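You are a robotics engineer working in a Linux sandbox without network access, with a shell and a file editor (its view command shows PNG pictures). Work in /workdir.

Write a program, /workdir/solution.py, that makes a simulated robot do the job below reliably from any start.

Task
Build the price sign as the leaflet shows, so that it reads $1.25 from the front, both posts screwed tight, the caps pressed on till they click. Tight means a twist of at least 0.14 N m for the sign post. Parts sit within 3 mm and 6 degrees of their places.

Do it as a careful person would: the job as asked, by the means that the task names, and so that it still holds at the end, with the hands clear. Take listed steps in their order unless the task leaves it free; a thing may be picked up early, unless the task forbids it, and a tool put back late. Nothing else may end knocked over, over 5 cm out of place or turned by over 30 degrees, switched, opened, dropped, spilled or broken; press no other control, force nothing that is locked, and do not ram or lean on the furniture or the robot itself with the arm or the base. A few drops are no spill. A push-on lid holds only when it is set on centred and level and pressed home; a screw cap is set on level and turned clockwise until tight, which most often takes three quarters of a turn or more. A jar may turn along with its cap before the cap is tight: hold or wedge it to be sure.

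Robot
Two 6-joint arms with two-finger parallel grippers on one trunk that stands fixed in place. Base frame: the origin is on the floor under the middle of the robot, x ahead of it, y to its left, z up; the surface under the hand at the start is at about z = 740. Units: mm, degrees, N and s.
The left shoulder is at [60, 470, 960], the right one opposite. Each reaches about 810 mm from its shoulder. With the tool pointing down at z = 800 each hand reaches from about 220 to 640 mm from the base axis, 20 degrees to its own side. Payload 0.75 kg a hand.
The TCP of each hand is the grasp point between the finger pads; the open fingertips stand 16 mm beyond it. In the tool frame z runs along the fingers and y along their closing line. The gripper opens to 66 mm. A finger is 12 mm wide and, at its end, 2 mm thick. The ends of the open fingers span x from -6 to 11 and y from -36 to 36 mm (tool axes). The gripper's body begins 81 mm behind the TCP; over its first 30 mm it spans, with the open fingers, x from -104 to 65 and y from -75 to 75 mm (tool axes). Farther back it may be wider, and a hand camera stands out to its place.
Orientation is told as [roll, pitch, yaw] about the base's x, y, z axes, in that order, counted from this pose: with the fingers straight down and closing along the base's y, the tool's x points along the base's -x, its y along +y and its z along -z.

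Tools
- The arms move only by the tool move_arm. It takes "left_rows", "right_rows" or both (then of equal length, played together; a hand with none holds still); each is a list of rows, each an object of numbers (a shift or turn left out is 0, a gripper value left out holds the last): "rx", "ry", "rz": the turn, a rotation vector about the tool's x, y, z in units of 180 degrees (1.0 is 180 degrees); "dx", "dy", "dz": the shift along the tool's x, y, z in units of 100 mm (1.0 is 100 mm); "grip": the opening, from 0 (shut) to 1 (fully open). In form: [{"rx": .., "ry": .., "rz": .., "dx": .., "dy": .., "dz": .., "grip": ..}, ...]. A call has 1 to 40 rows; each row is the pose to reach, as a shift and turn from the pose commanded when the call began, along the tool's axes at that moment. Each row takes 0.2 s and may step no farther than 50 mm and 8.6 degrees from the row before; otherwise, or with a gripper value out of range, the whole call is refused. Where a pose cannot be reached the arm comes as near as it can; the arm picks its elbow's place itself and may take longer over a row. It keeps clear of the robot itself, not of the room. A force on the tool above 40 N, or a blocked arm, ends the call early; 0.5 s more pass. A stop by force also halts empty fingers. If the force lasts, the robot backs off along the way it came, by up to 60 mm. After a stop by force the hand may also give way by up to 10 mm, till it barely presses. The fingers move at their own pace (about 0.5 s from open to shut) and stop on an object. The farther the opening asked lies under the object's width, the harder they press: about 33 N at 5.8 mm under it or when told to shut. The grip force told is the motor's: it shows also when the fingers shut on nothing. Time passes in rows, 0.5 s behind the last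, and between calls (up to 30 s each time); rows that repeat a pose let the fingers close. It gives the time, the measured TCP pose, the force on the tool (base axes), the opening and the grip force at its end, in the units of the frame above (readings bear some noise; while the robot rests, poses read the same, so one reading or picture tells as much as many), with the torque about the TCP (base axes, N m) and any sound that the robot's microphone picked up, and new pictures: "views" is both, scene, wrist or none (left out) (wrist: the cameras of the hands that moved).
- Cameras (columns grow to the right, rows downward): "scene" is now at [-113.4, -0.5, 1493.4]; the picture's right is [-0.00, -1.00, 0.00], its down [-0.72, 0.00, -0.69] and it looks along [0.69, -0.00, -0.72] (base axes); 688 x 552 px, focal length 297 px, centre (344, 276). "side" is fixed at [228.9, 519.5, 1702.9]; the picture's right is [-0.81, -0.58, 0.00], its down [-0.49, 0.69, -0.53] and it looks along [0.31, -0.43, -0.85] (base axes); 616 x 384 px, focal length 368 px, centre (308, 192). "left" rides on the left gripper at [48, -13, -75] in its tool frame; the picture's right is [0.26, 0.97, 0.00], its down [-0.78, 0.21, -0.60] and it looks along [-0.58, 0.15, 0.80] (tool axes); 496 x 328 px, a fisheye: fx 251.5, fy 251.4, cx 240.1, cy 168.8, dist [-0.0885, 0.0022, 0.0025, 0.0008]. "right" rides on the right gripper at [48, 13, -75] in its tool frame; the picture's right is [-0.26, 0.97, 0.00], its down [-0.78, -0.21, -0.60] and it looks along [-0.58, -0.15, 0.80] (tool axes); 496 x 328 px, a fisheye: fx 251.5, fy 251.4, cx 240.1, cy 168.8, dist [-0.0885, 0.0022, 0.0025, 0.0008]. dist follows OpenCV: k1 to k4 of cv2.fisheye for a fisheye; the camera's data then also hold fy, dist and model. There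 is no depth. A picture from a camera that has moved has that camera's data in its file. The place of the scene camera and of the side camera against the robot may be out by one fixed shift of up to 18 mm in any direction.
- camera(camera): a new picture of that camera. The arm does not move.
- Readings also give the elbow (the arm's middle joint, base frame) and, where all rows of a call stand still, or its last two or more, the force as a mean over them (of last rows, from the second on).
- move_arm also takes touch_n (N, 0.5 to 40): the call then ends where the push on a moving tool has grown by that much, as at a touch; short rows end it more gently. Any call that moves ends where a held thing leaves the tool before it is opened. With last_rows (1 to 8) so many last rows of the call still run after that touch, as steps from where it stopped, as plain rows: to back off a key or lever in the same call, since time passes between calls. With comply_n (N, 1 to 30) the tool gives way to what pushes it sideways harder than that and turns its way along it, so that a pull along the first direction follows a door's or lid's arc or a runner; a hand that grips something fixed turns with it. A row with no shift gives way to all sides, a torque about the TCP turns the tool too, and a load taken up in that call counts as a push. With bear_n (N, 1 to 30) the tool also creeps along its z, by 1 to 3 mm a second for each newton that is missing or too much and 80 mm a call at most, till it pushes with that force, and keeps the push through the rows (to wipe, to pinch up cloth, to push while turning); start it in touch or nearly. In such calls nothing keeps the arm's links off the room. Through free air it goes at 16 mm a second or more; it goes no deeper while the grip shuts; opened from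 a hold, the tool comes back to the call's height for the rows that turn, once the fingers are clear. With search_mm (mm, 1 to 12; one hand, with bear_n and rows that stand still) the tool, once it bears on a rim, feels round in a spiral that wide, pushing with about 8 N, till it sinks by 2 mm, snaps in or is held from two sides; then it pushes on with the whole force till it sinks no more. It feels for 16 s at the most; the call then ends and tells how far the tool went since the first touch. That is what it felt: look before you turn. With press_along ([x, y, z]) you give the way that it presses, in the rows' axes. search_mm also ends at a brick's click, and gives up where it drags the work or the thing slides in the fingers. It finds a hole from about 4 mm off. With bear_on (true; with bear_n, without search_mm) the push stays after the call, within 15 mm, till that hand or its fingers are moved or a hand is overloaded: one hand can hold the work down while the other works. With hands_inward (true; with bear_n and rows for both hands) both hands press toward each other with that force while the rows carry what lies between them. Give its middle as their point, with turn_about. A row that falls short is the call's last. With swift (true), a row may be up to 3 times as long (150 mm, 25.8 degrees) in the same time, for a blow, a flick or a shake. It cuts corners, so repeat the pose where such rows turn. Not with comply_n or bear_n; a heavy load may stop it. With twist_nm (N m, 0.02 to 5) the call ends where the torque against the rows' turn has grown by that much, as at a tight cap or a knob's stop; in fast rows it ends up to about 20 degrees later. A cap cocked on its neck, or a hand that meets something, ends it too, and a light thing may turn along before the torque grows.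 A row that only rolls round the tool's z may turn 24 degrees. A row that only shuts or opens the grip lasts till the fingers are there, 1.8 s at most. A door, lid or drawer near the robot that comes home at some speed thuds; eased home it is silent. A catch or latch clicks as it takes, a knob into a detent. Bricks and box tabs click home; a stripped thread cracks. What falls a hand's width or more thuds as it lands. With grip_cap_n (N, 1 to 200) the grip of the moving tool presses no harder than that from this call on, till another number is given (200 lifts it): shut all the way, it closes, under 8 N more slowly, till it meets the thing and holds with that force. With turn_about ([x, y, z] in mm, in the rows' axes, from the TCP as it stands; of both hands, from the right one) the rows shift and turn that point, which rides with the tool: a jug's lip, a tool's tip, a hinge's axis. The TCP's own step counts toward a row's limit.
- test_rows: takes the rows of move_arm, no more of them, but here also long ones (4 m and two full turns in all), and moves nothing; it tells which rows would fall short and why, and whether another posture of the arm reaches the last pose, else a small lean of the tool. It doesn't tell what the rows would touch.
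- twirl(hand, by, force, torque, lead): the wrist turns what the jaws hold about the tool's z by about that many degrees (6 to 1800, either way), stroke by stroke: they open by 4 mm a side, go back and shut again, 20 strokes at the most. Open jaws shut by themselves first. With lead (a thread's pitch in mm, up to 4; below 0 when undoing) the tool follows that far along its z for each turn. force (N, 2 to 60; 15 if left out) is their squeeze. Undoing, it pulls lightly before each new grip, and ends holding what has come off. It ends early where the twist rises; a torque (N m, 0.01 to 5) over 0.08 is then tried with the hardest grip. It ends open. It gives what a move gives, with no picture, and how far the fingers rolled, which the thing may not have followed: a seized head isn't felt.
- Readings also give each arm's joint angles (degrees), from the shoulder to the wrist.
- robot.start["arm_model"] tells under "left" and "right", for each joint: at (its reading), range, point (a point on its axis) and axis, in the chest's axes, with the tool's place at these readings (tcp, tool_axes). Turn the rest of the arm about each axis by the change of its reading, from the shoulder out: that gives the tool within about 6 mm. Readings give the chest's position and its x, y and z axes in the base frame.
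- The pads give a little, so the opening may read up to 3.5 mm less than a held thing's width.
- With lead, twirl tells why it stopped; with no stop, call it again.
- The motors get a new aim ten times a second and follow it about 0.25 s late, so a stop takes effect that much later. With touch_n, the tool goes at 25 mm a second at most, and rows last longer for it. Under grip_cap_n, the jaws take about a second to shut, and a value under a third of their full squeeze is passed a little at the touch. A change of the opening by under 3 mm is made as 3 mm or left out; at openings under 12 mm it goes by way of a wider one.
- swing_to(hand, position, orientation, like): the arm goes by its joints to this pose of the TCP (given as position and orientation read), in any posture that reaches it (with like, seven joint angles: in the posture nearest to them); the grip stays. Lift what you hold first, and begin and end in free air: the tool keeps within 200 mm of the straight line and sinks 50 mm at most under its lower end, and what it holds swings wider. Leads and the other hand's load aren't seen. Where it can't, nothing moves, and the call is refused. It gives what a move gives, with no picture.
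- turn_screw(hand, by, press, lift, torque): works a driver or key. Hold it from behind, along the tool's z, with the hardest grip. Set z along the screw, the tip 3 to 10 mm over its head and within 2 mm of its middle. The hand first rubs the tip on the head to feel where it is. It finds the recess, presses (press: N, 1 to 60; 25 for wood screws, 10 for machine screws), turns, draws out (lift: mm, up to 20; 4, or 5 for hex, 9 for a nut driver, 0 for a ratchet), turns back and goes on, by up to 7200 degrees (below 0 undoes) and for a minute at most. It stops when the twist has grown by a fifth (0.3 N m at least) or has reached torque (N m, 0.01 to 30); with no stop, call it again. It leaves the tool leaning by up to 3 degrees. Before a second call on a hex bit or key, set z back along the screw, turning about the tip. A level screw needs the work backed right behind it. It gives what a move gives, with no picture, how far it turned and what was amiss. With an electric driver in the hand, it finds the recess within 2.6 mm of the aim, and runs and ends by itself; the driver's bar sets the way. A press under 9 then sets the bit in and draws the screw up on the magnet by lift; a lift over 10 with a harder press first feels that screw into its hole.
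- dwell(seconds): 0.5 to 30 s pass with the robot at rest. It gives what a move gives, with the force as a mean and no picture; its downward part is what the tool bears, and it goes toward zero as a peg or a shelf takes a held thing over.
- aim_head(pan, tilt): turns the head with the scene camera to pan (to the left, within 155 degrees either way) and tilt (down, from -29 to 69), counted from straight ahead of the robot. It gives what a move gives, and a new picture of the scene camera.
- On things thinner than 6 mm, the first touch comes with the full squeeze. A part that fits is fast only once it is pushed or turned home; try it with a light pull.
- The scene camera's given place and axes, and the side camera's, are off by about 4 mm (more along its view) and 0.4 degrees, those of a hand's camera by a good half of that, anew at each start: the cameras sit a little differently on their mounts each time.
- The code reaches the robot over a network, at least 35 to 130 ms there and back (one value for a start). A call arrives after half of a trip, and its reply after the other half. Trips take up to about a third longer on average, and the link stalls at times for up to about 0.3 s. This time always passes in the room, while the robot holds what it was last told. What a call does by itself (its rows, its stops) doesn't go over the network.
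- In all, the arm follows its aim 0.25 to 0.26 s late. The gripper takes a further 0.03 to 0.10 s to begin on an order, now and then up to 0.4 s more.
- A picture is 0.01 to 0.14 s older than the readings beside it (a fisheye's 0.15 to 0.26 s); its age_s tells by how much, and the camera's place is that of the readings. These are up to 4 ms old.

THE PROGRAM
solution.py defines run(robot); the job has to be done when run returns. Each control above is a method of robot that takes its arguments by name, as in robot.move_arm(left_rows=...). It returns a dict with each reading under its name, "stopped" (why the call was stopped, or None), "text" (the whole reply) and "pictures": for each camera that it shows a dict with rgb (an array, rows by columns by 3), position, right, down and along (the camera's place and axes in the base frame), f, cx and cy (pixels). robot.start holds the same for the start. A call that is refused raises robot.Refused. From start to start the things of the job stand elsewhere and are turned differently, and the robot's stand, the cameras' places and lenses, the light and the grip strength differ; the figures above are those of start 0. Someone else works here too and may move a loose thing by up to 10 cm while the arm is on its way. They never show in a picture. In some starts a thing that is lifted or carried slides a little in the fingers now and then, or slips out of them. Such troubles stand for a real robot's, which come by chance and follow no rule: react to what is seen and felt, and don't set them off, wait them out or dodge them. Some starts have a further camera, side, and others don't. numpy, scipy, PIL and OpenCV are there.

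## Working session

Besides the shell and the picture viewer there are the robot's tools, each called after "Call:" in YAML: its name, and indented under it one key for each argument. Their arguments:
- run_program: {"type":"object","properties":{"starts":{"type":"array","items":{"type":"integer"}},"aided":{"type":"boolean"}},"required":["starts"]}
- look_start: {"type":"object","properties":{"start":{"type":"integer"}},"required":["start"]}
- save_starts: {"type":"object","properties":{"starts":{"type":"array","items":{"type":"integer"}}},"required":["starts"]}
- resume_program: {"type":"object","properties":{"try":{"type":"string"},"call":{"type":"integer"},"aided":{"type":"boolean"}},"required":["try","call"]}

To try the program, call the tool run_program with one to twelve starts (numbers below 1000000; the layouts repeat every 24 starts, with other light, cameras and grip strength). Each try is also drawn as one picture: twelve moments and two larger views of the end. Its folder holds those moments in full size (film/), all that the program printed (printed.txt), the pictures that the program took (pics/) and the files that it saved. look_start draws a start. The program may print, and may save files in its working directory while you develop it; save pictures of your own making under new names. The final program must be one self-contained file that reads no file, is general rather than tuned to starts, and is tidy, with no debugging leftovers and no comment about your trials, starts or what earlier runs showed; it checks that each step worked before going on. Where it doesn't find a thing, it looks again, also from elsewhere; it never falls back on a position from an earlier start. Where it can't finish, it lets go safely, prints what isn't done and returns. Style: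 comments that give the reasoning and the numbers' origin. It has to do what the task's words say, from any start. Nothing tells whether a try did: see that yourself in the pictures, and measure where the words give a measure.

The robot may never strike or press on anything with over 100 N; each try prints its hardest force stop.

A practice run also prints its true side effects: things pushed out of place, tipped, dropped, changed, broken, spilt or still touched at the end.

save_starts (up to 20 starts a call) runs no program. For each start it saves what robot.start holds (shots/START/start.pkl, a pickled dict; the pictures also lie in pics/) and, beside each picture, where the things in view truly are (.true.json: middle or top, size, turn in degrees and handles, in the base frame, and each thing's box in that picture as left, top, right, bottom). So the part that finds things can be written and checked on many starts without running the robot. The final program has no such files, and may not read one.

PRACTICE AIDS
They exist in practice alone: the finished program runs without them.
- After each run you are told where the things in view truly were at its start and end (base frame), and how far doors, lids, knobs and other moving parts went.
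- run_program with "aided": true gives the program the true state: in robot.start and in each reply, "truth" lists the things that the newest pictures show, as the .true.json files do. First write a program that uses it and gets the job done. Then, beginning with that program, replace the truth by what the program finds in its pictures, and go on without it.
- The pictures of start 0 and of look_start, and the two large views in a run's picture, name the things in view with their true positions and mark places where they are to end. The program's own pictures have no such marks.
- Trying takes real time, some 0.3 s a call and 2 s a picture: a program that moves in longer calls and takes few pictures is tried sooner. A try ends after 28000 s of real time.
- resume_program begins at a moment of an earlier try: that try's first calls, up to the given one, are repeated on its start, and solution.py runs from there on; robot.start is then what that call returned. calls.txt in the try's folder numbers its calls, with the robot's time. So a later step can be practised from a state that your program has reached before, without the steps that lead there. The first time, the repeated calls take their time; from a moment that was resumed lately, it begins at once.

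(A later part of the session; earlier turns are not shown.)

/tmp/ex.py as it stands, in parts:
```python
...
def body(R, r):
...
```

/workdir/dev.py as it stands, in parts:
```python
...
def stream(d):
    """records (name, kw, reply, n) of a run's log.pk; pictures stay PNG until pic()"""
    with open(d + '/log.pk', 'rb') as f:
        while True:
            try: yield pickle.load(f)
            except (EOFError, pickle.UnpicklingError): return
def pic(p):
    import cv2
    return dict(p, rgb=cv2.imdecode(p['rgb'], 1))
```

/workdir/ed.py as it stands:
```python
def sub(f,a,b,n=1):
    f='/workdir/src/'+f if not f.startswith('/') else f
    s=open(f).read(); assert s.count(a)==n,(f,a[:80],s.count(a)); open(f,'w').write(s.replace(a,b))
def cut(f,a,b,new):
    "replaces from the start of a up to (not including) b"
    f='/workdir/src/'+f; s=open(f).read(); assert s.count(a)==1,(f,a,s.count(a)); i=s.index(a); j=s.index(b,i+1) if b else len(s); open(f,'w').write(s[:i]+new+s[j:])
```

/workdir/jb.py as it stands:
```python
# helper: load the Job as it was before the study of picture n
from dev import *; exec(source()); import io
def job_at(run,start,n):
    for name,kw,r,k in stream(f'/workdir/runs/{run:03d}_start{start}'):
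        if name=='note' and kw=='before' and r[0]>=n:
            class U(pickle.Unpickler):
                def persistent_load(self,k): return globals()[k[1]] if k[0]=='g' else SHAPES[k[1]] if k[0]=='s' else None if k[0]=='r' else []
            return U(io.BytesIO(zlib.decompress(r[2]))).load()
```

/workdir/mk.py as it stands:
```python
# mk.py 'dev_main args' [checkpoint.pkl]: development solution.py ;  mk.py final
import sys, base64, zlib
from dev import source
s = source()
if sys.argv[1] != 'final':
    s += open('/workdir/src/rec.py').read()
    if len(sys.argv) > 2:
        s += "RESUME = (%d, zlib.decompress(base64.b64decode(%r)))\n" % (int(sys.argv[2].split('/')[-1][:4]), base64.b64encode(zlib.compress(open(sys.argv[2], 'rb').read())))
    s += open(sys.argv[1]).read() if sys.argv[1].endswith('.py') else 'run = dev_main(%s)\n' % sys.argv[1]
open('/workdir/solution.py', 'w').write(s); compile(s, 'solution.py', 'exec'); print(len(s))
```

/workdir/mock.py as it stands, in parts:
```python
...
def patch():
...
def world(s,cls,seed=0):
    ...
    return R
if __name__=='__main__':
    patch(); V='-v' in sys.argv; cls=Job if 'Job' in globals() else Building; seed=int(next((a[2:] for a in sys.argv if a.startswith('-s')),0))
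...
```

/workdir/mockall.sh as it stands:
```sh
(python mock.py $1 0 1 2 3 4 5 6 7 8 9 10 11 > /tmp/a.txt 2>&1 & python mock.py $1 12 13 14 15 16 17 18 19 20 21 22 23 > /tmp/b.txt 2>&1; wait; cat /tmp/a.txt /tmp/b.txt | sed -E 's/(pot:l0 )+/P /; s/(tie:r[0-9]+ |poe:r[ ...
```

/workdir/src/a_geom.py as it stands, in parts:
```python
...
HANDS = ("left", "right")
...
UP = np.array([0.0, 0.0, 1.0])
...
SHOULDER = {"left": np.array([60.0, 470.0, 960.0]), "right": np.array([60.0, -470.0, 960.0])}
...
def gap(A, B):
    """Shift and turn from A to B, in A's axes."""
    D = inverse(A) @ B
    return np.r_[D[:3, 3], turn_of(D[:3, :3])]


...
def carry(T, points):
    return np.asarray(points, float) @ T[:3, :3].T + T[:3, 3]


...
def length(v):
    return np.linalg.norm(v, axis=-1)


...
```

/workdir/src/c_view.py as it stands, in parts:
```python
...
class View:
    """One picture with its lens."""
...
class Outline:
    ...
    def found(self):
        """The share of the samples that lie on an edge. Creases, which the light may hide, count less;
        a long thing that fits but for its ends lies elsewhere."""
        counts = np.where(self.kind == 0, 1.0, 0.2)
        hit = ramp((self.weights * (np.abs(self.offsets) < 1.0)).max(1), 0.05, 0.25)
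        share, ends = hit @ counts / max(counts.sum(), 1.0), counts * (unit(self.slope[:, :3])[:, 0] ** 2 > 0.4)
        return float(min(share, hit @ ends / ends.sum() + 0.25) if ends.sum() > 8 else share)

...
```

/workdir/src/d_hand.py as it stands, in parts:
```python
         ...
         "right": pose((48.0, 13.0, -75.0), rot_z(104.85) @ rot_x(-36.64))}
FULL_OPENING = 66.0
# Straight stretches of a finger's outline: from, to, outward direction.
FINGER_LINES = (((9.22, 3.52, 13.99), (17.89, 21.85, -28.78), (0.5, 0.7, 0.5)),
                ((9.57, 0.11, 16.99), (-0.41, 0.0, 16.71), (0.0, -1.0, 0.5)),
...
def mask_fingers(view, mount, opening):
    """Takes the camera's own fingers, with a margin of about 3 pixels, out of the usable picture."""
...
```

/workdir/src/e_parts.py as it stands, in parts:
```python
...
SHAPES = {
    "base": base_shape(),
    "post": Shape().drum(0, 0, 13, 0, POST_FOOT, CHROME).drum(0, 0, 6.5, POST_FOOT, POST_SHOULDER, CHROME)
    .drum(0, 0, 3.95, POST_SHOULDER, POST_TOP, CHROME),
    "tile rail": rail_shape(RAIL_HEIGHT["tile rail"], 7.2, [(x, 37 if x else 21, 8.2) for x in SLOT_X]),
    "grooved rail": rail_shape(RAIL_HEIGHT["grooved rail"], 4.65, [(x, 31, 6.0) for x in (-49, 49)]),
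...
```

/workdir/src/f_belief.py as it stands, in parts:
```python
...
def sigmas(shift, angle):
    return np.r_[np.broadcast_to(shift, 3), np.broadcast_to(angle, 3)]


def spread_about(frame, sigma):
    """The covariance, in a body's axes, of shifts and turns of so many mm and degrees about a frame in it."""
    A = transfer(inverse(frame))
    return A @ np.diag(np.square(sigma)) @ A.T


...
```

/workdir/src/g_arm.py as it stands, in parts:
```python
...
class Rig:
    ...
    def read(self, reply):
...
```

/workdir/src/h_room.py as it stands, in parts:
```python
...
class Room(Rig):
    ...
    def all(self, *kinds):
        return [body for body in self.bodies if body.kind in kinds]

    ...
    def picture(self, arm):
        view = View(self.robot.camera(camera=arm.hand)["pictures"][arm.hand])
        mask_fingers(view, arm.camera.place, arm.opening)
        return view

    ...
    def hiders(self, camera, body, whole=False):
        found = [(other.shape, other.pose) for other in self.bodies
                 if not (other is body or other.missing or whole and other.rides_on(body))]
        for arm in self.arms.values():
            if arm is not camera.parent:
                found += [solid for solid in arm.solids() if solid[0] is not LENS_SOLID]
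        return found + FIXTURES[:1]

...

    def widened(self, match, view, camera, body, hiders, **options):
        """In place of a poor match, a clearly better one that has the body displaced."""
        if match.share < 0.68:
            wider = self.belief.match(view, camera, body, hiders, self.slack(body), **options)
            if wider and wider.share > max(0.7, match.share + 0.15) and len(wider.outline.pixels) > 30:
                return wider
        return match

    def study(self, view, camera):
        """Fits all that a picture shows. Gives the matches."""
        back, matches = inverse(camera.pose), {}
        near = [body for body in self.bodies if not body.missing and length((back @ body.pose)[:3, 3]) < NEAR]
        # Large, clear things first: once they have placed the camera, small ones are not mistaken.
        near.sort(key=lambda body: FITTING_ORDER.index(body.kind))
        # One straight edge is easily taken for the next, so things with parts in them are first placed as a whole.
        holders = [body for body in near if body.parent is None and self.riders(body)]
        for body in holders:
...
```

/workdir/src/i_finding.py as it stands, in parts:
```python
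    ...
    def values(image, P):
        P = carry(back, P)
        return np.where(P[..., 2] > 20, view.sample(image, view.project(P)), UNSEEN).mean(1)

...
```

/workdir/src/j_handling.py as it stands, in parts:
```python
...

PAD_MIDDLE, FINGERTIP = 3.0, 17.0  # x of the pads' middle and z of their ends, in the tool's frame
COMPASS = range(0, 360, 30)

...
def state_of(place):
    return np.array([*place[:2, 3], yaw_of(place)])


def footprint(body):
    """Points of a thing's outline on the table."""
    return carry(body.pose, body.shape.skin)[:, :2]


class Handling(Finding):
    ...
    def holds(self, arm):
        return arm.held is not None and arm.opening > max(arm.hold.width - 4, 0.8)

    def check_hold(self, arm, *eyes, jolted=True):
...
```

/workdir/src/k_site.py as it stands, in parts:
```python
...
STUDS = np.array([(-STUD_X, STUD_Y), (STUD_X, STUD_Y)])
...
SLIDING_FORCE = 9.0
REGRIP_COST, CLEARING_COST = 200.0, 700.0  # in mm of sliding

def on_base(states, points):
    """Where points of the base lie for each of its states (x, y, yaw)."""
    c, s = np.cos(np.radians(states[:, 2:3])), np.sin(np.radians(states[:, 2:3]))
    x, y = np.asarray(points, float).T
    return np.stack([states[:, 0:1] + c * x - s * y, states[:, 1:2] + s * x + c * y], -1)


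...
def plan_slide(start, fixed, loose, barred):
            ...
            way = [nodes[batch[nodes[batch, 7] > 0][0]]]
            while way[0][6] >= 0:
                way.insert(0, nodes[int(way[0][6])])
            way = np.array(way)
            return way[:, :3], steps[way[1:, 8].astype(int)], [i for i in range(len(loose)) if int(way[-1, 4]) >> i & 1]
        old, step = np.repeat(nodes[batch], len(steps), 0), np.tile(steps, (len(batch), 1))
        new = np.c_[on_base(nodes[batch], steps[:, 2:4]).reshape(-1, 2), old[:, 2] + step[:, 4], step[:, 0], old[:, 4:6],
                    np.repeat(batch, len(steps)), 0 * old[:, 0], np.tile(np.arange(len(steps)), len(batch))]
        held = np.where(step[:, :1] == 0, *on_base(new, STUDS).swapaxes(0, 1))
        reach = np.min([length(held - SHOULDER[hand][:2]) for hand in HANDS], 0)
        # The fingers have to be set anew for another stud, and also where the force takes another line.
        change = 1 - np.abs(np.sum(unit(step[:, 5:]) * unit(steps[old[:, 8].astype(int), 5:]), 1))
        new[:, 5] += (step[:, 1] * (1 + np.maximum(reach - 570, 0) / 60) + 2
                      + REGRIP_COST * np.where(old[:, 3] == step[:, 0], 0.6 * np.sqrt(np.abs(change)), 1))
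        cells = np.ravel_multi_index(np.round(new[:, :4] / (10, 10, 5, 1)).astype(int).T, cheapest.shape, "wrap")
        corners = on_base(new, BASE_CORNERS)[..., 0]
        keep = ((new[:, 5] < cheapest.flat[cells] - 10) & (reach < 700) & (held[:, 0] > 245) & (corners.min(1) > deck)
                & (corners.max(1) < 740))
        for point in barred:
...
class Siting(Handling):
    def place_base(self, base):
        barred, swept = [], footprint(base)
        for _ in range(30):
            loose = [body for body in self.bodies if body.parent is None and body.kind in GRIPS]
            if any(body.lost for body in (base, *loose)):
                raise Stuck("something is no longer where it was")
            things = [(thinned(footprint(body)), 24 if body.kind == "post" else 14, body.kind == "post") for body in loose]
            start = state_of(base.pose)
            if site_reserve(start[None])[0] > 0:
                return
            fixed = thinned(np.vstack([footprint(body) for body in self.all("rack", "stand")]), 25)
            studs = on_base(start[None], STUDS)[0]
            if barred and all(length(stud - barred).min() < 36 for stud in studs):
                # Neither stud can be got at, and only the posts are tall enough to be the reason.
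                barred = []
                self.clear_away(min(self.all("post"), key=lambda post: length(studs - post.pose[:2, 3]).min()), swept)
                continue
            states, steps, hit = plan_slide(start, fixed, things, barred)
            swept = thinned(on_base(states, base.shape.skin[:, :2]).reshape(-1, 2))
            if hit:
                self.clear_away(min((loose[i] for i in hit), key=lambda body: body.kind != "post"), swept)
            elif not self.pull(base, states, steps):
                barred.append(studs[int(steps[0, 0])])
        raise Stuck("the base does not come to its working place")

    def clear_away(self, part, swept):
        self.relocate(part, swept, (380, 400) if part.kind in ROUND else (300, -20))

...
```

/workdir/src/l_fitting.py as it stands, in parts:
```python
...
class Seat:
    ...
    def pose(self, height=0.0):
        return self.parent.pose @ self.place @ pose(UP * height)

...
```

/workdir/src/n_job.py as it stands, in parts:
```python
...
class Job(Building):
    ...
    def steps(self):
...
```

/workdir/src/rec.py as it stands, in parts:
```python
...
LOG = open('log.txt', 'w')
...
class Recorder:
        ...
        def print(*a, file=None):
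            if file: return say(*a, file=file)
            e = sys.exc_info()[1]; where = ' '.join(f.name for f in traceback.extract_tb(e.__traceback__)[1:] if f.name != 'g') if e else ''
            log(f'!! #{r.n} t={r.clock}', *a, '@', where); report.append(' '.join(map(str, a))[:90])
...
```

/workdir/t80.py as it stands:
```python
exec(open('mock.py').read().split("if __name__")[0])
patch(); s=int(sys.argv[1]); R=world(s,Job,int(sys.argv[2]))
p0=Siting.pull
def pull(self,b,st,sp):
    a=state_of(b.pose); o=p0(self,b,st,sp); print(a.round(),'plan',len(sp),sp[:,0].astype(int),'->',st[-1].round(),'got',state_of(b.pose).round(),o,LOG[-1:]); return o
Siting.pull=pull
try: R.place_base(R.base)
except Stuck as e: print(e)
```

```bash
cd /workdir && cat > t92.py <<'E'
# replays pictures of held parts: python t92.py run start n n ...
from jb import *
def replay(run,start,ns):
    pics={}
    for name,kw,r,k in stream(f'/workdir/runs/{run:03d}_start{start}'):
        if name=='camera' and k in ns: pics[k]=r['pictures']
        if name=='note' and kw=='before' and r[0] in ns:
            class U(pickle.Unpickler):
                def persistent_load(self,k): return globals()[k[1]] if k[0]=='g' else SHAPES[k[1]] if k[0]=='s' else None if k[0]=='r' else []
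            J=U(io.BytesIO(zlib.decompress(r[2]))).load(); a=J.arms[r[1]]
            v=View(pic(pics[r[0]][r[1]])); mask_fingers(v,a.camera.place,a.opening)
            yield r[0],J,a,v
        if k>max(ns)+2: break
if __name__=='__main__':
  for n,J,a,v in replay(int(sys.argv[1]),sys.argv[2],[int(x) for x in sys.argv[3:]]):
    held=[x.held for x in J.arms.values() if x.held]
    old=[h.place.copy() for h in held]; t=time.process_time(); out=J.study(v,a.camera)
    for h,o in zip(held,old): print(n,a.hand,h.kind,'%.2f'%out[h].share if h in out else None,gap(o,h.place),'%.1fs'%(time.process_time()-t))
E
cat > /tmp/e2.py <<'E'
from ed import sub, cut
cut('h_room.py','    def widened(','    def study(','''    def widened(self, match, view, camera, body, hiders, **options):
        """In place of a poor match, a clearly better one that has the body displaced."""
        slacks = [self.slack(body)]
        if isinstance(body.parent, Arm):  # it may also have sunk between the pads, by some 20 mm at a time
            slacks.append(slacks[0] + spread_about(pose(R=body.pose[:3, :3].T), sigmas((0, 0, 15), 0)))
        for slack in slacks:
            wider = match.share < 0.68 and self.belief.match(view, camera, body, hiders, slack, **options)
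            if wider and wider.share > max(0.7, match.share + 0.15) and len(wider.outline.pixels) > 30:
                match = wider
        return match

''')
E
python /tmp/e2.py; export OMP_NUM_THREADS=1; python t92.py 22 84 131 134 137 141 142 146 147; python t92.py 18 55 81 85 95 96 111 112; python t92.py 16 47 74 80 90
```

```text
131 left post 0.44 [0. 0. 0. 0. 0. 0.] 0.5s
134 left post 0.48 [0. 0. 0. 0. 0. 0.] 0.6s
137 left post 0.48 [0. 0. 0. 0. 0. 0.] 0.5s
141 left post 0.47 [0. 0. 0. 0. 0. 0.] 0.7s
142 right post 0.56 [0. 0. 0. 0. 0. 0.] 0.8s
146 left post 0.50 [0. 0. 0. 0. 0. 0.] 0.6s
147 right post 0.68 [ 4.36 -3.12 -3.2  -3.22 -4.73 -0.02] 0.5s
81 left post 0.95 [  0.36   0.21 -18.18   0.29   0.21  -0.02] 0.9s
85 left post 0.88 [  4.41   0.11 -16.1   -0.27  -2.61  -0.07] 0.9s
95 left post 0.90 [  0.96   1.89 -16.12   0.7   -0.65  -0.04] 0.9s
96 right post 0.78 [  0.59  -2.2  -16.29  -1.06  -0.36   0.01] 0.5s
111 left post 0.88 [  1.94   2.53 -16.61   1.15  -1.07  -0.05] 0.8s
112 right post 0.80 [  1.6   -0.13 -16.02  -0.15  -0.94  -0.02] 0.6s
74 left post 0.51 [0. 0. 0. 0. 0. 0.] 0.7s
80 right post 0.95 [ -1.49  -0.31 -20.82   0.05   0.52   0.06] 0.7sTraceback (most recent call last):
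  File "/workdir/t92.py", line 17, in <module>
    old=[h.place.copy() for h in held]; t=time.process_time(); out=J.study(v,a.camera)
                                                                   ~~~~~~~^^^^^^^^^^^^
  File "<string>", line 1228, in study
  File "<string>", line 1193, in widened
  File "<string>", line 1189, in slack
AttributeError: 'Body' object has no attribute 'play'. Did you mean: 'place'?
```

```bash
cd /workdir && cat > t93.py <<'E'
from t92 import *
for n,J,a,v in replay(22,'84',[131,134,141,142]):
    b=J.left.held; hid=J.hiders(a.camera,b)
    sl=J.slack(b)+spread_about(pose(R=b.pose[:3,:3].T),sigmas((0,0,15),0))
    m=J.belief.match(v,a.camera,b,hid,sl); print(n,m.share,m.outline.found(),m.reach,m.moved,len(m.outline.pixels))
    p=b.place.copy()
    for d in (10,15,20,25,30):
        b.place=p@pose(-d*UP); m=J.belief.match(v,a.camera,b,hid,J.slack(b)); print('   ',d,'%.2f'%m.share,m.moved,len(m.outline.pixels))
E
OMP_NUM_THREADS=1 python t93.py
```

```text
131 0.4890283835586848 0.4890283835586848 60 [ 1.04 -0.1   2.47 -1.56 -3.46  0.01] 111
    10 0.47 [ 2.79 -0.74  4.87 -2.09 -5.01  0.02] 104
    15 0.86 [-1.95  0.55 -7.19 -0.51 -0.18 -0.01] 120
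    20 0.87 [-1.96  0.54 -2.27 -0.51 -0.15 -0.01] 120
    25 0.88 [-1.98  0.55  2.62 -0.49 -0.1  -0.01] 120
    30 0.88 [-1.98  0.57  7.53 -0.46 -0.06 -0.01] 119
134 0.9040307101727447 0.9040307101727447 60 [ -1.94   0.55 -22.27  -0.48  -0.16  -0.  ] 121
    10 0.91 [ -1.95   0.56 -12.12  -0.5   -0.2   -0.  ] 121
    15 0.91 [-1.96  0.56 -7.16 -0.49 -0.19 -0.  ] 121
    20 0.91 [-1.94  0.55 -2.23 -0.48 -0.16 -0.  ] 121
    25 0.90 [-1.95  0.55  2.73 -0.48 -0.14 -0.01] 122
    30 0.90 [-1.93  0.57  7.58 -0.45 -0.09 -0.01] 121
141 0.49543747638993896 0.49543747638993896 60 [ 1.76 -0.11  0.1  -1.48 -3.81  0.01] 111
    10 0.50 [ 2.64 -0.65  5.58 -1.98 -4.89  0.02] 106
    15 0.90 [-1.76  0.66 -7.47 -0.4  -0.21 -0.  ] 118
    20 0.89 [-1.78  0.68 -2.53 -0.39 -0.18 -0.01] 117
    25 0.90 [-1.76  0.67  2.44 -0.39 -0.18 -0.01] 117
    30 0.63 [-1.51 -0.19 -7.65  0.99  4.25 -0.05] 133
142 0.5856429093443563 0.5856429093443563 56 [-3.83 -1.76  2.01 -1.87  0.18 -0.09] 87
    10 0.94 [ -2.96  -1.03 -11.02  -1.29  -0.02  -0.1 ] 106
    15 0.93 [-3.12 -1.22 -6.13 -1.29 -0.02 -0.09] 105
    20 0.94 [-3.19 -1.32 -1.21 -1.23 -0.08 -0.07] 105
    25 0.93 [-3.34 -1.49  3.67 -1.2  -0.12 -0.06] 105
    30 0.94 [-3.48 -1.69  8.56 -1.21 -0.16 -0.04] 105
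```

```bash
cd /workdir && cat > /tmp/e3.py <<'E'
from ed import sub, cut
cut('h_room.py','    def widened(','    def study(','''    def widened(self, match, view, camera, body, hiders, **options):
        """In place of a poor match, a clearly better one that has the body displaced. A held part may also have
        sunk between the pads, as far as its top stands above their ends."""
        start = place = body.place
        down = -body.pose[2, :3]
        held = carry(body.parent.pose, (0, 0, FINGERTIP))[2] if isinstance(body.parent, Arm) else np.inf
        for sunk in np.arange(0, max(carry(body.pose, body.shape.skin)[:, 2].max() - held, 1), 12):
            if match.share < 0.68:
                body.place = start @ pose(sunk * down)
                wider = self.belief.match(view, camera, body, hiders, self.slack(body), **options)
                if wider and wider.share > max(0.7, match.share + 0.15) and len(wider.outline.pixels) > 30:
                    match, place = wider, body.place
        body.place = place
        return match

''')
sub('j_handling.py','''PAD_MIDDLE, FINGERTIP = 3.0, 17.0  # x of the pads' middle and z of their ends, in the tool's frame
''','')
sub('d_hand.py','''FULL_OPENING = 66.0
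''','''FULL_OPENING = 66.0
PAD_MIDDLE, FINGERTIP = 3.0, 17.0  # x of the pads' middle and z of their ends
''')
sub('j_handling.py','''        return arm.held is not None and arm.opening > max(arm.hold.width - 4, 0.8)
''','''        """A post that has sunk between the pads may be held by its pin, which is 5 mm thinner."""
        return arm.held is not None and arm.opening > max(arm.hold.width - 6, 0.8)
''')
E
python /tmp/e3.py; export OMP_NUM_THREADS=1; python t92.py 22 84 131 134 137 141 142 146 147; python t92.py 18 55 81 85 95 96 111 112; grep -n -B8 -A6 'force' runs/022_start85/log.txt | grep -v 'look #' | cut -c1-250 | head -40
```

```text
131 left post 0.85 [ -1.97   0.57 -22.07  -0.51  -0.2   -0.  ] 0.7s
134 left post 0.91 [ -1.95   0.55 -22.09  -0.5   -0.21  -0.  ] 0.7s
137 left post 0.92 [ -1.89   0.56 -22.11  -0.5   -0.24  -0.  ] 0.7s
141 left post 0.90 [ -1.76   0.67 -22.53  -0.39  -0.19  -0.01] 1.1s
142 right post 0.93 [ -2.64  -0.41 -21.58  -0.99   0.04   0.01] 1.1s
146 left post 0.95 [  6.31  -3.45 -21.71  -2.75  -4.77  -0.  ] 1.0s
147 right post 0.68 [ 4.36 -3.12 -3.2  -3.22 -4.73 -0.02] 0.7s
81 left post 0.95 [  0.35   0.21 -18.11   0.28   0.2   -0.01] 0.9s
85 left post 0.87 [  4.42   0.1  -16.1   -0.28  -2.61  -0.05] 0.8s
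95 left post 0.89 [  0.96   1.88 -16.02   0.68  -0.68  -0.02] 0.8s
96 right post 0.78 [  0.62  -1.9  -16.09  -0.97  -0.4    0.  ] 0.5s
111 left post 0.88 [  1.94   2.54 -16.53   1.13  -1.08  -0.02] 0.7s
112 right post 0.80 [  1.61  -0.05 -15.96  -0.16  -0.94  -0.02] 0.5s
19- >peer #18 t=35.5 [ 614.67 -193.91  739.99]
21- <read_tiles #21 t=39.7 {'.': (np.float64(78.0), np.float64(0.0)), '$': (np.float64(26.0), np.float64(0.0)), '2': (np.float64(-52.0), np.float64(65.0)), '1': (np.float64(52.0), np.float64(65.0)), '5': (np.float64(-78.0), np.float64(-0.0))}
22-== bringing the base within reach #21 t=39.7 cpu=19
23- >pull #21 t=39.7 (1, array([406.88,  68.37,  79.97]), array([351.27, 112.76, -17.55]), 23)
26- <clasp #30 t=58.9 ('stud', 7.3, 33.0)
27:  #35 t=67.0 move_arm left {} -> p[524.4, 140.0, 773.0] F[9.4, -8.8, 0.4] T[0.22, 0.09, 0.16] w7.3 | stopped in row 5 (left hand): the force on the tool passed its limit at 40 N (the readings are from after the stop); the commanded pose is now the
28- >anchor #35 t=67.0 ('left', array([ 45.88,  50.12,  74.05, -42.74,  49.87, 101.52]))
29- <anchor #36 t=67.8 [ 45.87  50.09  74.08 -42.74  49.86 101.52]
30- >relax #36 t=67.8 ('left', array([ 45.87,  50.09,  74.08, -42.74,  49.86, 101.52]), 'F', [1.3, -3.3, -3.1], 'T', [0.07, 0.05, 0.22], 'w', 7.3)
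32- <pull #42 t=74.3 (True, array([468.09,  48.93,  55.02]))
33- >pull #42 t=74.3 (0, array([468.09,  48.93,  55.02]), array([354.77, 110.53, -18.18]), 18)
```

```bash
cd /workdir && cat > t94.py <<'E'
# python t94.py run start hand from to : readings of moves
from dev import *
d=f'/workdir/runs/{int(sys.argv[1]):03d}_start{sys.argv[2]}'; h=sys.argv[3]
for name,kw,r,k in stream(d):
    if name in('note','camera','start') or k<int(sys.argv[4]): continue
    if k>int(sys.argv[5]): break
    print(k,name,r['clock'],len(kw.get(h+'_rows',[])),r[h+'_position'],'F',r[h+'_contact_force'],'w',r[h+'_grip_width'],np.delete(r[h+'_joint angles'],2),r['stopped'])
E
python t94.py 22 85 left 28 42 | cut -c1-200; grep -h -c 'passed its limit' runs/02[012]_*/log.txt | tr '\n' ' '; grep -H 'passed its limit' runs/02[012]_*/log.txt | cut -c1-150
```

```text
28 move_arm 55.9 2 [404.4, 163.3, 794.0] F [-3.2, 4.4, 2.8] w 32.0 [ 54.9  40.2  88.8 -36.1  64.  129.4] None
29 move_arm 57.7 6 [412.6, 173.3, 772.9] F [-0.4, -1.3, 2.8] w 32.0 [ 53.5  42.4  89.7 -37.6  60.9 130.4] None
30 move_arm 58.9 2 [412.8, 173.2, 772.3] F [1.1, -3.7, 6.1] w 7.3 [ 53.4  42.4  89.8 -37.7  60.7 130.5] None
31 move_arm 60.5 5 [436.8, 169.0, 771.3] F [-12.9, 6.6, 2.8] w 7.4 [ 51.7  43.4  88.1 -40.5  57.5 124.5] None
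32 move_arm 62.1 5 [462.3, 163.5, 771.8] F [-10.2, 8.6, -1.9] w 7.4 [ 49.8  44.8  85.  -41.9  55.1 118.8] None
33 move_arm 63.7 5 [485.4, 156.6, 772.3] F [-10.8, 8.2, 0.8] w 7.4 [ 48.1  46.4  81.7 -42.5  52.8 112.8] None
34 move_arm 65.3 5 [505.2, 148.2, 772.9] F [-13.8, 11.7, 3.0] w 7.4 [ 46.9  48.   78.3 -42.9  50.9 106.9] None
35 move_arm 67.0 5 [524.4, 140.0, 773.0] F [9.4, -8.8, 0.4] w 7.3 [ 45.9  50.1  74.1 -42.7  49.8 101.4] stopped in row 5 (left hand): the force on the tool passed its limit at 40 N (the readings are f
36 swing_to 67.8 0 [524.4, 140.1, 773.1] F [1.3, -3.3, -3.1] w 7.3 [ 45.9  50.1  74.1 -42.7  49.8 101.4] None
37 move_arm 68.6 1 [524.4, 140.1, 773.2] F [3.4, -2.3, -2.6] w 7.3 [ 45.9  50.1  74.1 -42.7  49.8 101.4] None
38 move_arm 69.8 2 [524.5, 140.1, 773.4] F [3.1, -3.0, -2.8] w 31.3 [ 45.9  50.   74.1 -42.8  49.8 101.3] None
39 move_arm 72.0 8 [487.2, 123.9, 831.3] F [7.7, -9.4, -5.5] w 31.3 [ 50.3  41.5  78.4 -40.7  55.6 100.8] None
40 move_arm 73.2 2 [486.2, 123.3, 831.3] F [6.4, -8.3, -3.8] w 66.0 [ 50.4  41.5  78.4 -40.7  55.6 101. ] None
41 dwell 74.3 0 [486.1, 123.3, 831.5] F [6.8, -7.9, -5.0] w 66.0 [ 50.4  41.4  78.5 -40.7  55.6 101. ] None
0 0 0 0 0 0 2 0 0 0 1 0 0 0 0 0 0 0 0 0 0 0 0 0 0 1 0 0 0 0 0 0 0 0 0 0 runs/020_start66/log.txt:  #33 t=56.6 move_arm left {} -> p[554.8, 161.5, 773.8] F[8.8, -8.3, 0.1] T[-0.04, -0.08, -0.08] w7.2 | stopped in row 5 (lef
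runs/020_start66/log.txt:  #49 t=77.7 move_arm left {} -> p[565.5, 159.2, 774.1] F[7.8, -6.7, 0.7] T[-0.03, -0.01, -0.07] w7.2 | stopped in row 5 (lef
runs/020_start70/log.txt:  #607 t=939.8 move_arm left {} -> p[349.0, 132.0, 922.2] F[-4.4, 4.6, -2.8] T[-0.12, -0.17, -0.06] w21.3 | stopped in row 6 
runs/022_start85/log.txt:  #35 t=67.0 move_arm left {} -> p[524.4, 140.0, 773.0] F[9.4, -8.8, 0.4] T[0.22, 0.09, 0.16] w7.3 | stopped in row 5 (left h
```

```bash
cd /workdir && cp src/k_site.py /tmp/k_site_a.py && cat > /tmp/e4.py <<'E'
from ed import sub, cut
sub('k_site.py','''        barred, swept = [], footprint(base)
''','''        barred, cleared = [], []
''')
cut('k_site.py','''            studs = on_base(start[None], STUDS)[0]
''','''            states, steps, hit''','')
sub('k_site.py','''                barred.append(studs[int(steps[0, 0])])
''','''                # A post may stand where the hand would have to be; if not, the stud is out of reach.
                stud = on_base(start[None], STUDS)[0, int(steps[0, 0])]
                post = min(self.all("post"), key=lambda post: (post in cleared, length(stud - post.pose[:2, 3])))
                if post in cleared or length(stud - post.pose[:2, 3]) > 230:
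                    barred.append(stud)
                else:
                    cleared.append(post)
                    self.clear_away(post, swept)
''')
E
python /tmp/e4.py; export OMP_NUM_THREADS=1
(timeout 570 python audit.py -u2 0 1 2 3 4 5 6 7 8 9 10 11 > /tmp/a.txt 2>&1 & timeout 570 python audit.py -u2 18 12 13 14 15 16 17 19 20 21 22 23 > /tmp/b.txt 2>&1; wait; cat /tmp/a.txt /tmp/b.txt | sed -E 's/(pot:l0 )+/P /' | cut -c1-420)
```

```text
0 t=97 til:l0 std:l0 std:l35 std:l0  | post* place_base>pull 17
1 t=101 P std:l35 std:l20 std:l0  | 
2 t=96 std:r20 std:l35 std:l20  | post* place_base>pull 21
3 t=89 std:r20 std:l0 std:l0  | 
4 t=72 til:l0 std:l0 std:l0  | 
5 t=83 std:l35 std:l0 std:l20  | 
6 t=41 std:l0 std:l0  | 
7 t=55 std:l0 std:l0  | 
8 t=171 std:l0 std:l35 std:l0 std:l0 std:l0 std:l20 std:l0  | post* place_base>pull 20
9 t=71 til:l0 std:l0 std:l20  | post* take>close_in 16; post* relocate>take 16; post* take>lift 16; post* set_down>travel 18
10 t=24 std:l0  | 
11 t=118 std:l0 std:l20 std:l0 std:l0  | post* place_base>pull 20
18 t=277 std:l20 std:l35 std:l35 std:l20 std:l0 std:l0 std:l35 std:l0 P std:l35 std:l0 std:l0  | post* place_base>pull 19; post* pull>back_off 19; post* approach>travel 19
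12 t=141 std:r20 std:l48 std:l20 std:l0 std:l20  | 
13 t=85 std:l35 std:l20 std:l0  | 
14 t=44 std:l35 std:l35  | 
15 t=109 std:l48 std:l35 std:l0  | 
16 t=151 til:r15 std:l35 std:l35 std:l20 std:l0  | 
17 t=54 std:l0 std:l0  | 
19 t=157 std:l35 std:l0 std:l0 std:l35 std:l20 std:l0  | 
20 t=52 std:l0 std:l35  | post* pull>close_in 19; post* place_base>pull 19
21 t=69 std:l0 std:l35  | 
22 t=47 std:l0 std:l0  | 
23 t=22 std:l0  | 
```

```bash
cd /workdir && cat > t95.py <<'E'
exec(open('mock.py').read().split("if __name__")[0])
patch(); seed=int(sys.argv[1])
p0=Siting.pull
def pull(self,b,st,sp):
    a=state_of(b.pose); stud=on_base(a[None],STUDS)[0,int(sp[0,0])]; o=p0(self,b,st,sp)
    r=min(length(stud-SHOULDER[h][:2]) for h in HANDS)
    if r>640 or not o: print('  ',s,a.round(),'stud',stud.round(),'reach %.0f'%r,o,LOG[-1:] if o else '',flush=True)
    return o
Siting.pull=pull
for s in map(int,sys.argv[2:]):
    R=world(s,Job,seed); LOG.clear()
    try: R.place_base(R.base)
    except Stuck as e: print(e)
    print(s,R.robot.clock,len(LOG))
E
export OMP_NUM_THREADS=1; (python t95.py 1 18 12 16 15 1 2 > /tmp/a.txt & python t95.py 2 18 19 8 13 14 5 > /tmp/b.txt; wait; cat /tmp/a.txt /tmp/b.txt)
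```

```text
   18 [651.  32.  96.] stud [656. -80.] reach 712 False 
   18 [651.  32.  96.] stud [631. 143.] reach 658 True ['std:l35']
   18 [604.  76. 109.] stud [633. -33.] reach 721 False 
   18 [571. 130. 111.] stud [605.  23.] reach 705 False 
18 281.19999999999993 12
   12 [ 480.  -42. -140.] stud [570.  25.] reach 677 True ['std:l48']
12 138.09999999999994 5
16 128.19999999999996 4
   15 [480.  81. 142.] stud [564.   6.] reach 685 True ['std:l48']
15 109.89999999999995 3
   1 [ 616.   59. -105.] stud [652. 165.] reach 666 True ['std:l35']
   1 [ 603.   62. -100.] stud [629. 171.] reach 643 True ['std:l35']
1 116.49999999999993 5
2 96.49999999999997 3
   18 [651.  32.  96.] stud [656. -80.] reach 712 False 
   18 [651.  32.  96.] stud [631. 143.] reach 658 True ['std:l35']
   18 [604.  76. 109.] stud [633. -33.] reach 721 False 
   18 [571. 130. 111.] stud [605.  23.] reach 705 True ['std:l35']
18 271.79999999999995 12
19 157.79999999999995 6
   8 [ 406.   15. -172.] stud [518.  22.] reach 641 True ['std:l20']
8 155.99999999999997 6
13 84.1 3
   14 [511.  88.  -9.] stud [623.  78.] reach 686 True ['std:l35']
   14 [463.  94.  -8.] stud [575.  85.] reach 643 True ['std:l35']
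14 44.800000000000004 2
5 83.5 3
```

```bash
cd /workdir && cat > /tmp/e5.py <<'E'
from ed import sub, cut
sub('k_site.py','''        held = np.where(step[:, :1] == 0, *on_base(new, STUDS).swapaxes(0, 1))
        reach = np.min([length(held - SHOULDER[hand][:2]) for hand in HANDS], 0)
''','''        taken, held = (np.where(step[:, :1] == 0, *on_base(states, STUDS).swapaxes(0, 1)) for states in (old, new))
        reach = np.min([length(np.array([taken, held]) - SHOULDER[hand][:2]).max(0) for hand in HANDS], 0)
''')
E
python /tmp/e5.py; export OMP_NUM_THREADS=1; (python t95.py 1 18 12 16 15 1 2 > /tmp/a.txt & python t95.py 2 18 19 8 13 14 5 > /tmp/b.txt; wait; cat /tmp/a.txt /tmp/b.txt); python t80.py 18 0 | cut -c1-200
```

```text
   18 [654.  18.  92.] stud [650. -94.] reach 700 False 
   18 [654.  18.  92.] stud [643. 130.] reach 675 True ['std:l35']
   18 [588.  38. 113.] stud [625. -68.] reach 694 True ['std:r48']
   18 [608.  55.  88.] stud [596. -57.] reach 676 True ['std:r35']
18 257.29999999999995 11
12 123.99999999999997 4
16 144.89999999999998 5
   15 [480.  81. 142.] stud [564.   6.] reach 685 True ['std:l35']
15 114.69999999999996 3
   1 [ 616.   59. -105.] stud [652. 165.] reach 666 True ['std:l35']
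   1 [ 603.   62. -100.] stud [629. 171.] reach 643 True ['std:l35']
1 117.49999999999993 5
2 96.49999999999997 3
   18 [654.  18.  92.] stud [650. -94.] reach 700 False 
   18 [654.  18.  92.] stud [643. 130.] reach 675 True ['std:l35']
   18 [588.  38. 113.] stud [625. -68.] reach 694 True ['std:r48']
   18 [621.  54.  82.] stud [599. -56.] reach 680 True ['std:r35']
   18 [602.  39.  76.] stud [568. -68.] reach 648 True ['std:r20']
18 282.19999999999993 12
19 183.49999999999994 7
   8 [ 406.   15. -172.] stud [518.  22.] reach 641 True ['std:l20']
8 155.99999999999997 6
13 85.3 3
   14 [511.  88.  -9.] stud [623.  78.] reach 686 True ['std:l35']
   14 [478.  92.  -9.] stud [590.  83.] reach 656 True ['std:l35']
14 46.000000000000014 2
5 83.5 3
[592.  65. 113.] plan 37 [1 1 1 1 1 1 1 1 1 0 0 0 0 0 0 0 0 0 0 0 0 0 0 0 0 0 1 1 1 1 1 1 0 0 0 0 0] -> [360. 100. -16.] got [637.  78.  96.] True ['std:l20']
[637.  78.  96.] plan 29 [1 1 1 1 0 0 0 0 0 0 0 0 0 0 0 0 0 0 0 0 1 1 1 1 1 1 0 0 0] -> [358.  91. -13.] got [654.  18.  92.] True ['std:l35']
[654.  18.  92.] plan 28 [0 0 0 0 0 0 0 0 0 0 0 0 0 0 0 0 0 0 1 1 1 1 1 1 0 0 0 0] -> [357.  95. -15.] got [654.  18.  92.] False ['std:l35']
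[654.  18.  92.] plan 40 [1 1 1 1 1 1 1 1 0 0 0 0 0 0 0 0 1 1 1 1 1 1 0 0 0 0 0 0 0 1 1 1 1 1 1 0 0 0 0 0] -> [354.  92. -12.] got [625.  17. 103.] True ['std:l35']
[625.  17. 103.] plan 33 [1 1 1 1 0 0 0 0 0 0 0 0 0 0 0 0 0 0 1 1 1 1 1 0 0 0 0 0 0 0 0 0 0] -> [352.  95. -18.] got [588.  38. 113.] True ['std:l35']
[588.  38. 113.] plan 30 [0 0 0 0 0 0 0 0 0 0 0 0 0 0 1 1 1 1 1 1 0 0 0 0 0 0 0 0 0 0] -> [356.  97. -14.] got [561.  49. 105.] True ['std:r48']
[561.  49. 105.] plan 29 [0 0 0 0 0 0 0 0 0 0 0 0 0 1 1 1 1 1 1 0 0 0 0 0 0 0 0 0 0] -> [350. 104. -22.] got [538.  42.  96.] True ['std:r35']
[538.  42.  96.] plan 24 [0 0 0 0 0 0 0 0 0 0 1 1 1 1 1 0 0 0 0 0 0 0 0 0] -> [353.  93. -15.] got [413.  66.  47.] True ['std:r20']
[413.  66.  47.] plan 14 [1 1 1 1 1 1 0 0 0 0 0 0 0 0] -> [356.  90. -13.] got [414.  31.  39.] True ['std:l0']
[414.  31.  39.] plan 12 [1 1 1 1 0 0 0 0 0 0 0 0] -> [356.  90. -13.] got [405. -16.  27.] True ['std:l20']
[405. -16.  27.] plan 8 [0 0 0 0 0 0 0 0] -> [356.  90. -13.] got [356.  90. -13.] True ['std:l0']
```

```bash
cd /workdir && sed -i 's/REGRIP_COST, CLEARING_COST = 200.0, 700.0/REGRIP_COST, CLEARING_COST = 200.0, 400.0/' src/k_site.py && export OMP_NUM_THREADS=1
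(timeout 570 python audit.py -u2 0 1 2 3 4 5 6 7 8 9 10 11 > /tmp/a.txt 2>&1 & timeout 570 python audit.py -u2 18 12 13 14 15 16 17 19 20 21 22 23 > /tmp/b.txt 2>&1; wait; cat /tmp/a.txt /tmp/b.txt | sed -E 's/(pot:l0 )+/P /' | cut -c1-420)
```

```text
0 t=97 til:l0 std:l0 std:l35 std:l0  | post* place_base>pull 17
1 t=101 P std:l35 std:l20 std:l0  | 
2 t=96 std:r20 std:l35 std:l20  | post* place_base>pull 21
3 t=89 std:r20 std:l0 std:l0  | 
4 t=72 til:l0 std:l0 std:l0  | 
5 t=83 std:l35 std:l0 std:l20  | 
6 t=41 std:l0 std:l0  | 
7 t=55 std:l0 std:l0  | 
8 t=144 cap:l0 std:l0 std:l35 std:l0 std:l0  | 
9 t=71 til:l0 std:l0 std:l20  | post* take>close_in 16; post* relocate>take 16; post* take>lift 16; post* set_down>travel 18
10 t=25 std:l0  | 
11 t=118 std:l0 std:l20 std:l0 std:l0  | post* place_base>pull 20
18 t=204 grl:r0 std:l0 std:l0 std:l20 std:l0 std:l20 std:r0 std:l0  | post* pull>back_off 20
12 t=123 std:r20 std:r20 std:r0 std:l20  | 
13 t=84 std:l35 std:l20 std:l0  | 
14 t=45 std:l35 std:l35  | 
15 t=114 std:l35 std:r35 std:l20  | 
16 t=151 til:r15 std:l35 std:l35 std:l20 std:l0  | 
17 t=54 std:l0 std:l0  | 
19 t=147 std:l35 std:l0 std:l0 std:l0 std:l0  | post* place_base>pull 21
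20 t=52 std:l0 std:l35  | post* pull>close_in 19; post* place_base>pull 19
21 t=99 std:r20 std:l20 std:l0 std:r20  | 
22 t=47 std:l0 std:l0  | 
23 t=22 std:l0  | 
```

```bash
cd /workdir && export OMP_NUM_THREADS=1 && timeout 400 python mock.py 18 | cut -c1-300; cp -r src bak/src023; python mk.py 'limit=2400,tries=6'; (nohup python audit.py -s3 3 7 10 16 20 23 > /tmp/audit.txt 2>&1 &)
```

```text
18 cpu 134 t=1036 grl:r0 std:l0 std:l0 std:l20 std:l0 std:l20 std:r0 std:l0 pot:l0 pot:l0 pot:l0 pot:l0 pot:l0 pot:l0 pot:l0 pot:l0 pot:l0 pot:l0 pot:l0 pot:l0 pot:l0 pot:l0 pot:l0 pot:l0 pot:l0 pot:l0 pot:l45 pot:l45 til:r0 til:l15 grl:r0 tie:r26 tie:r32 poe:r32 tie:r38 tie:r44 grl:l15 cap:l0 cap:l
152065
```

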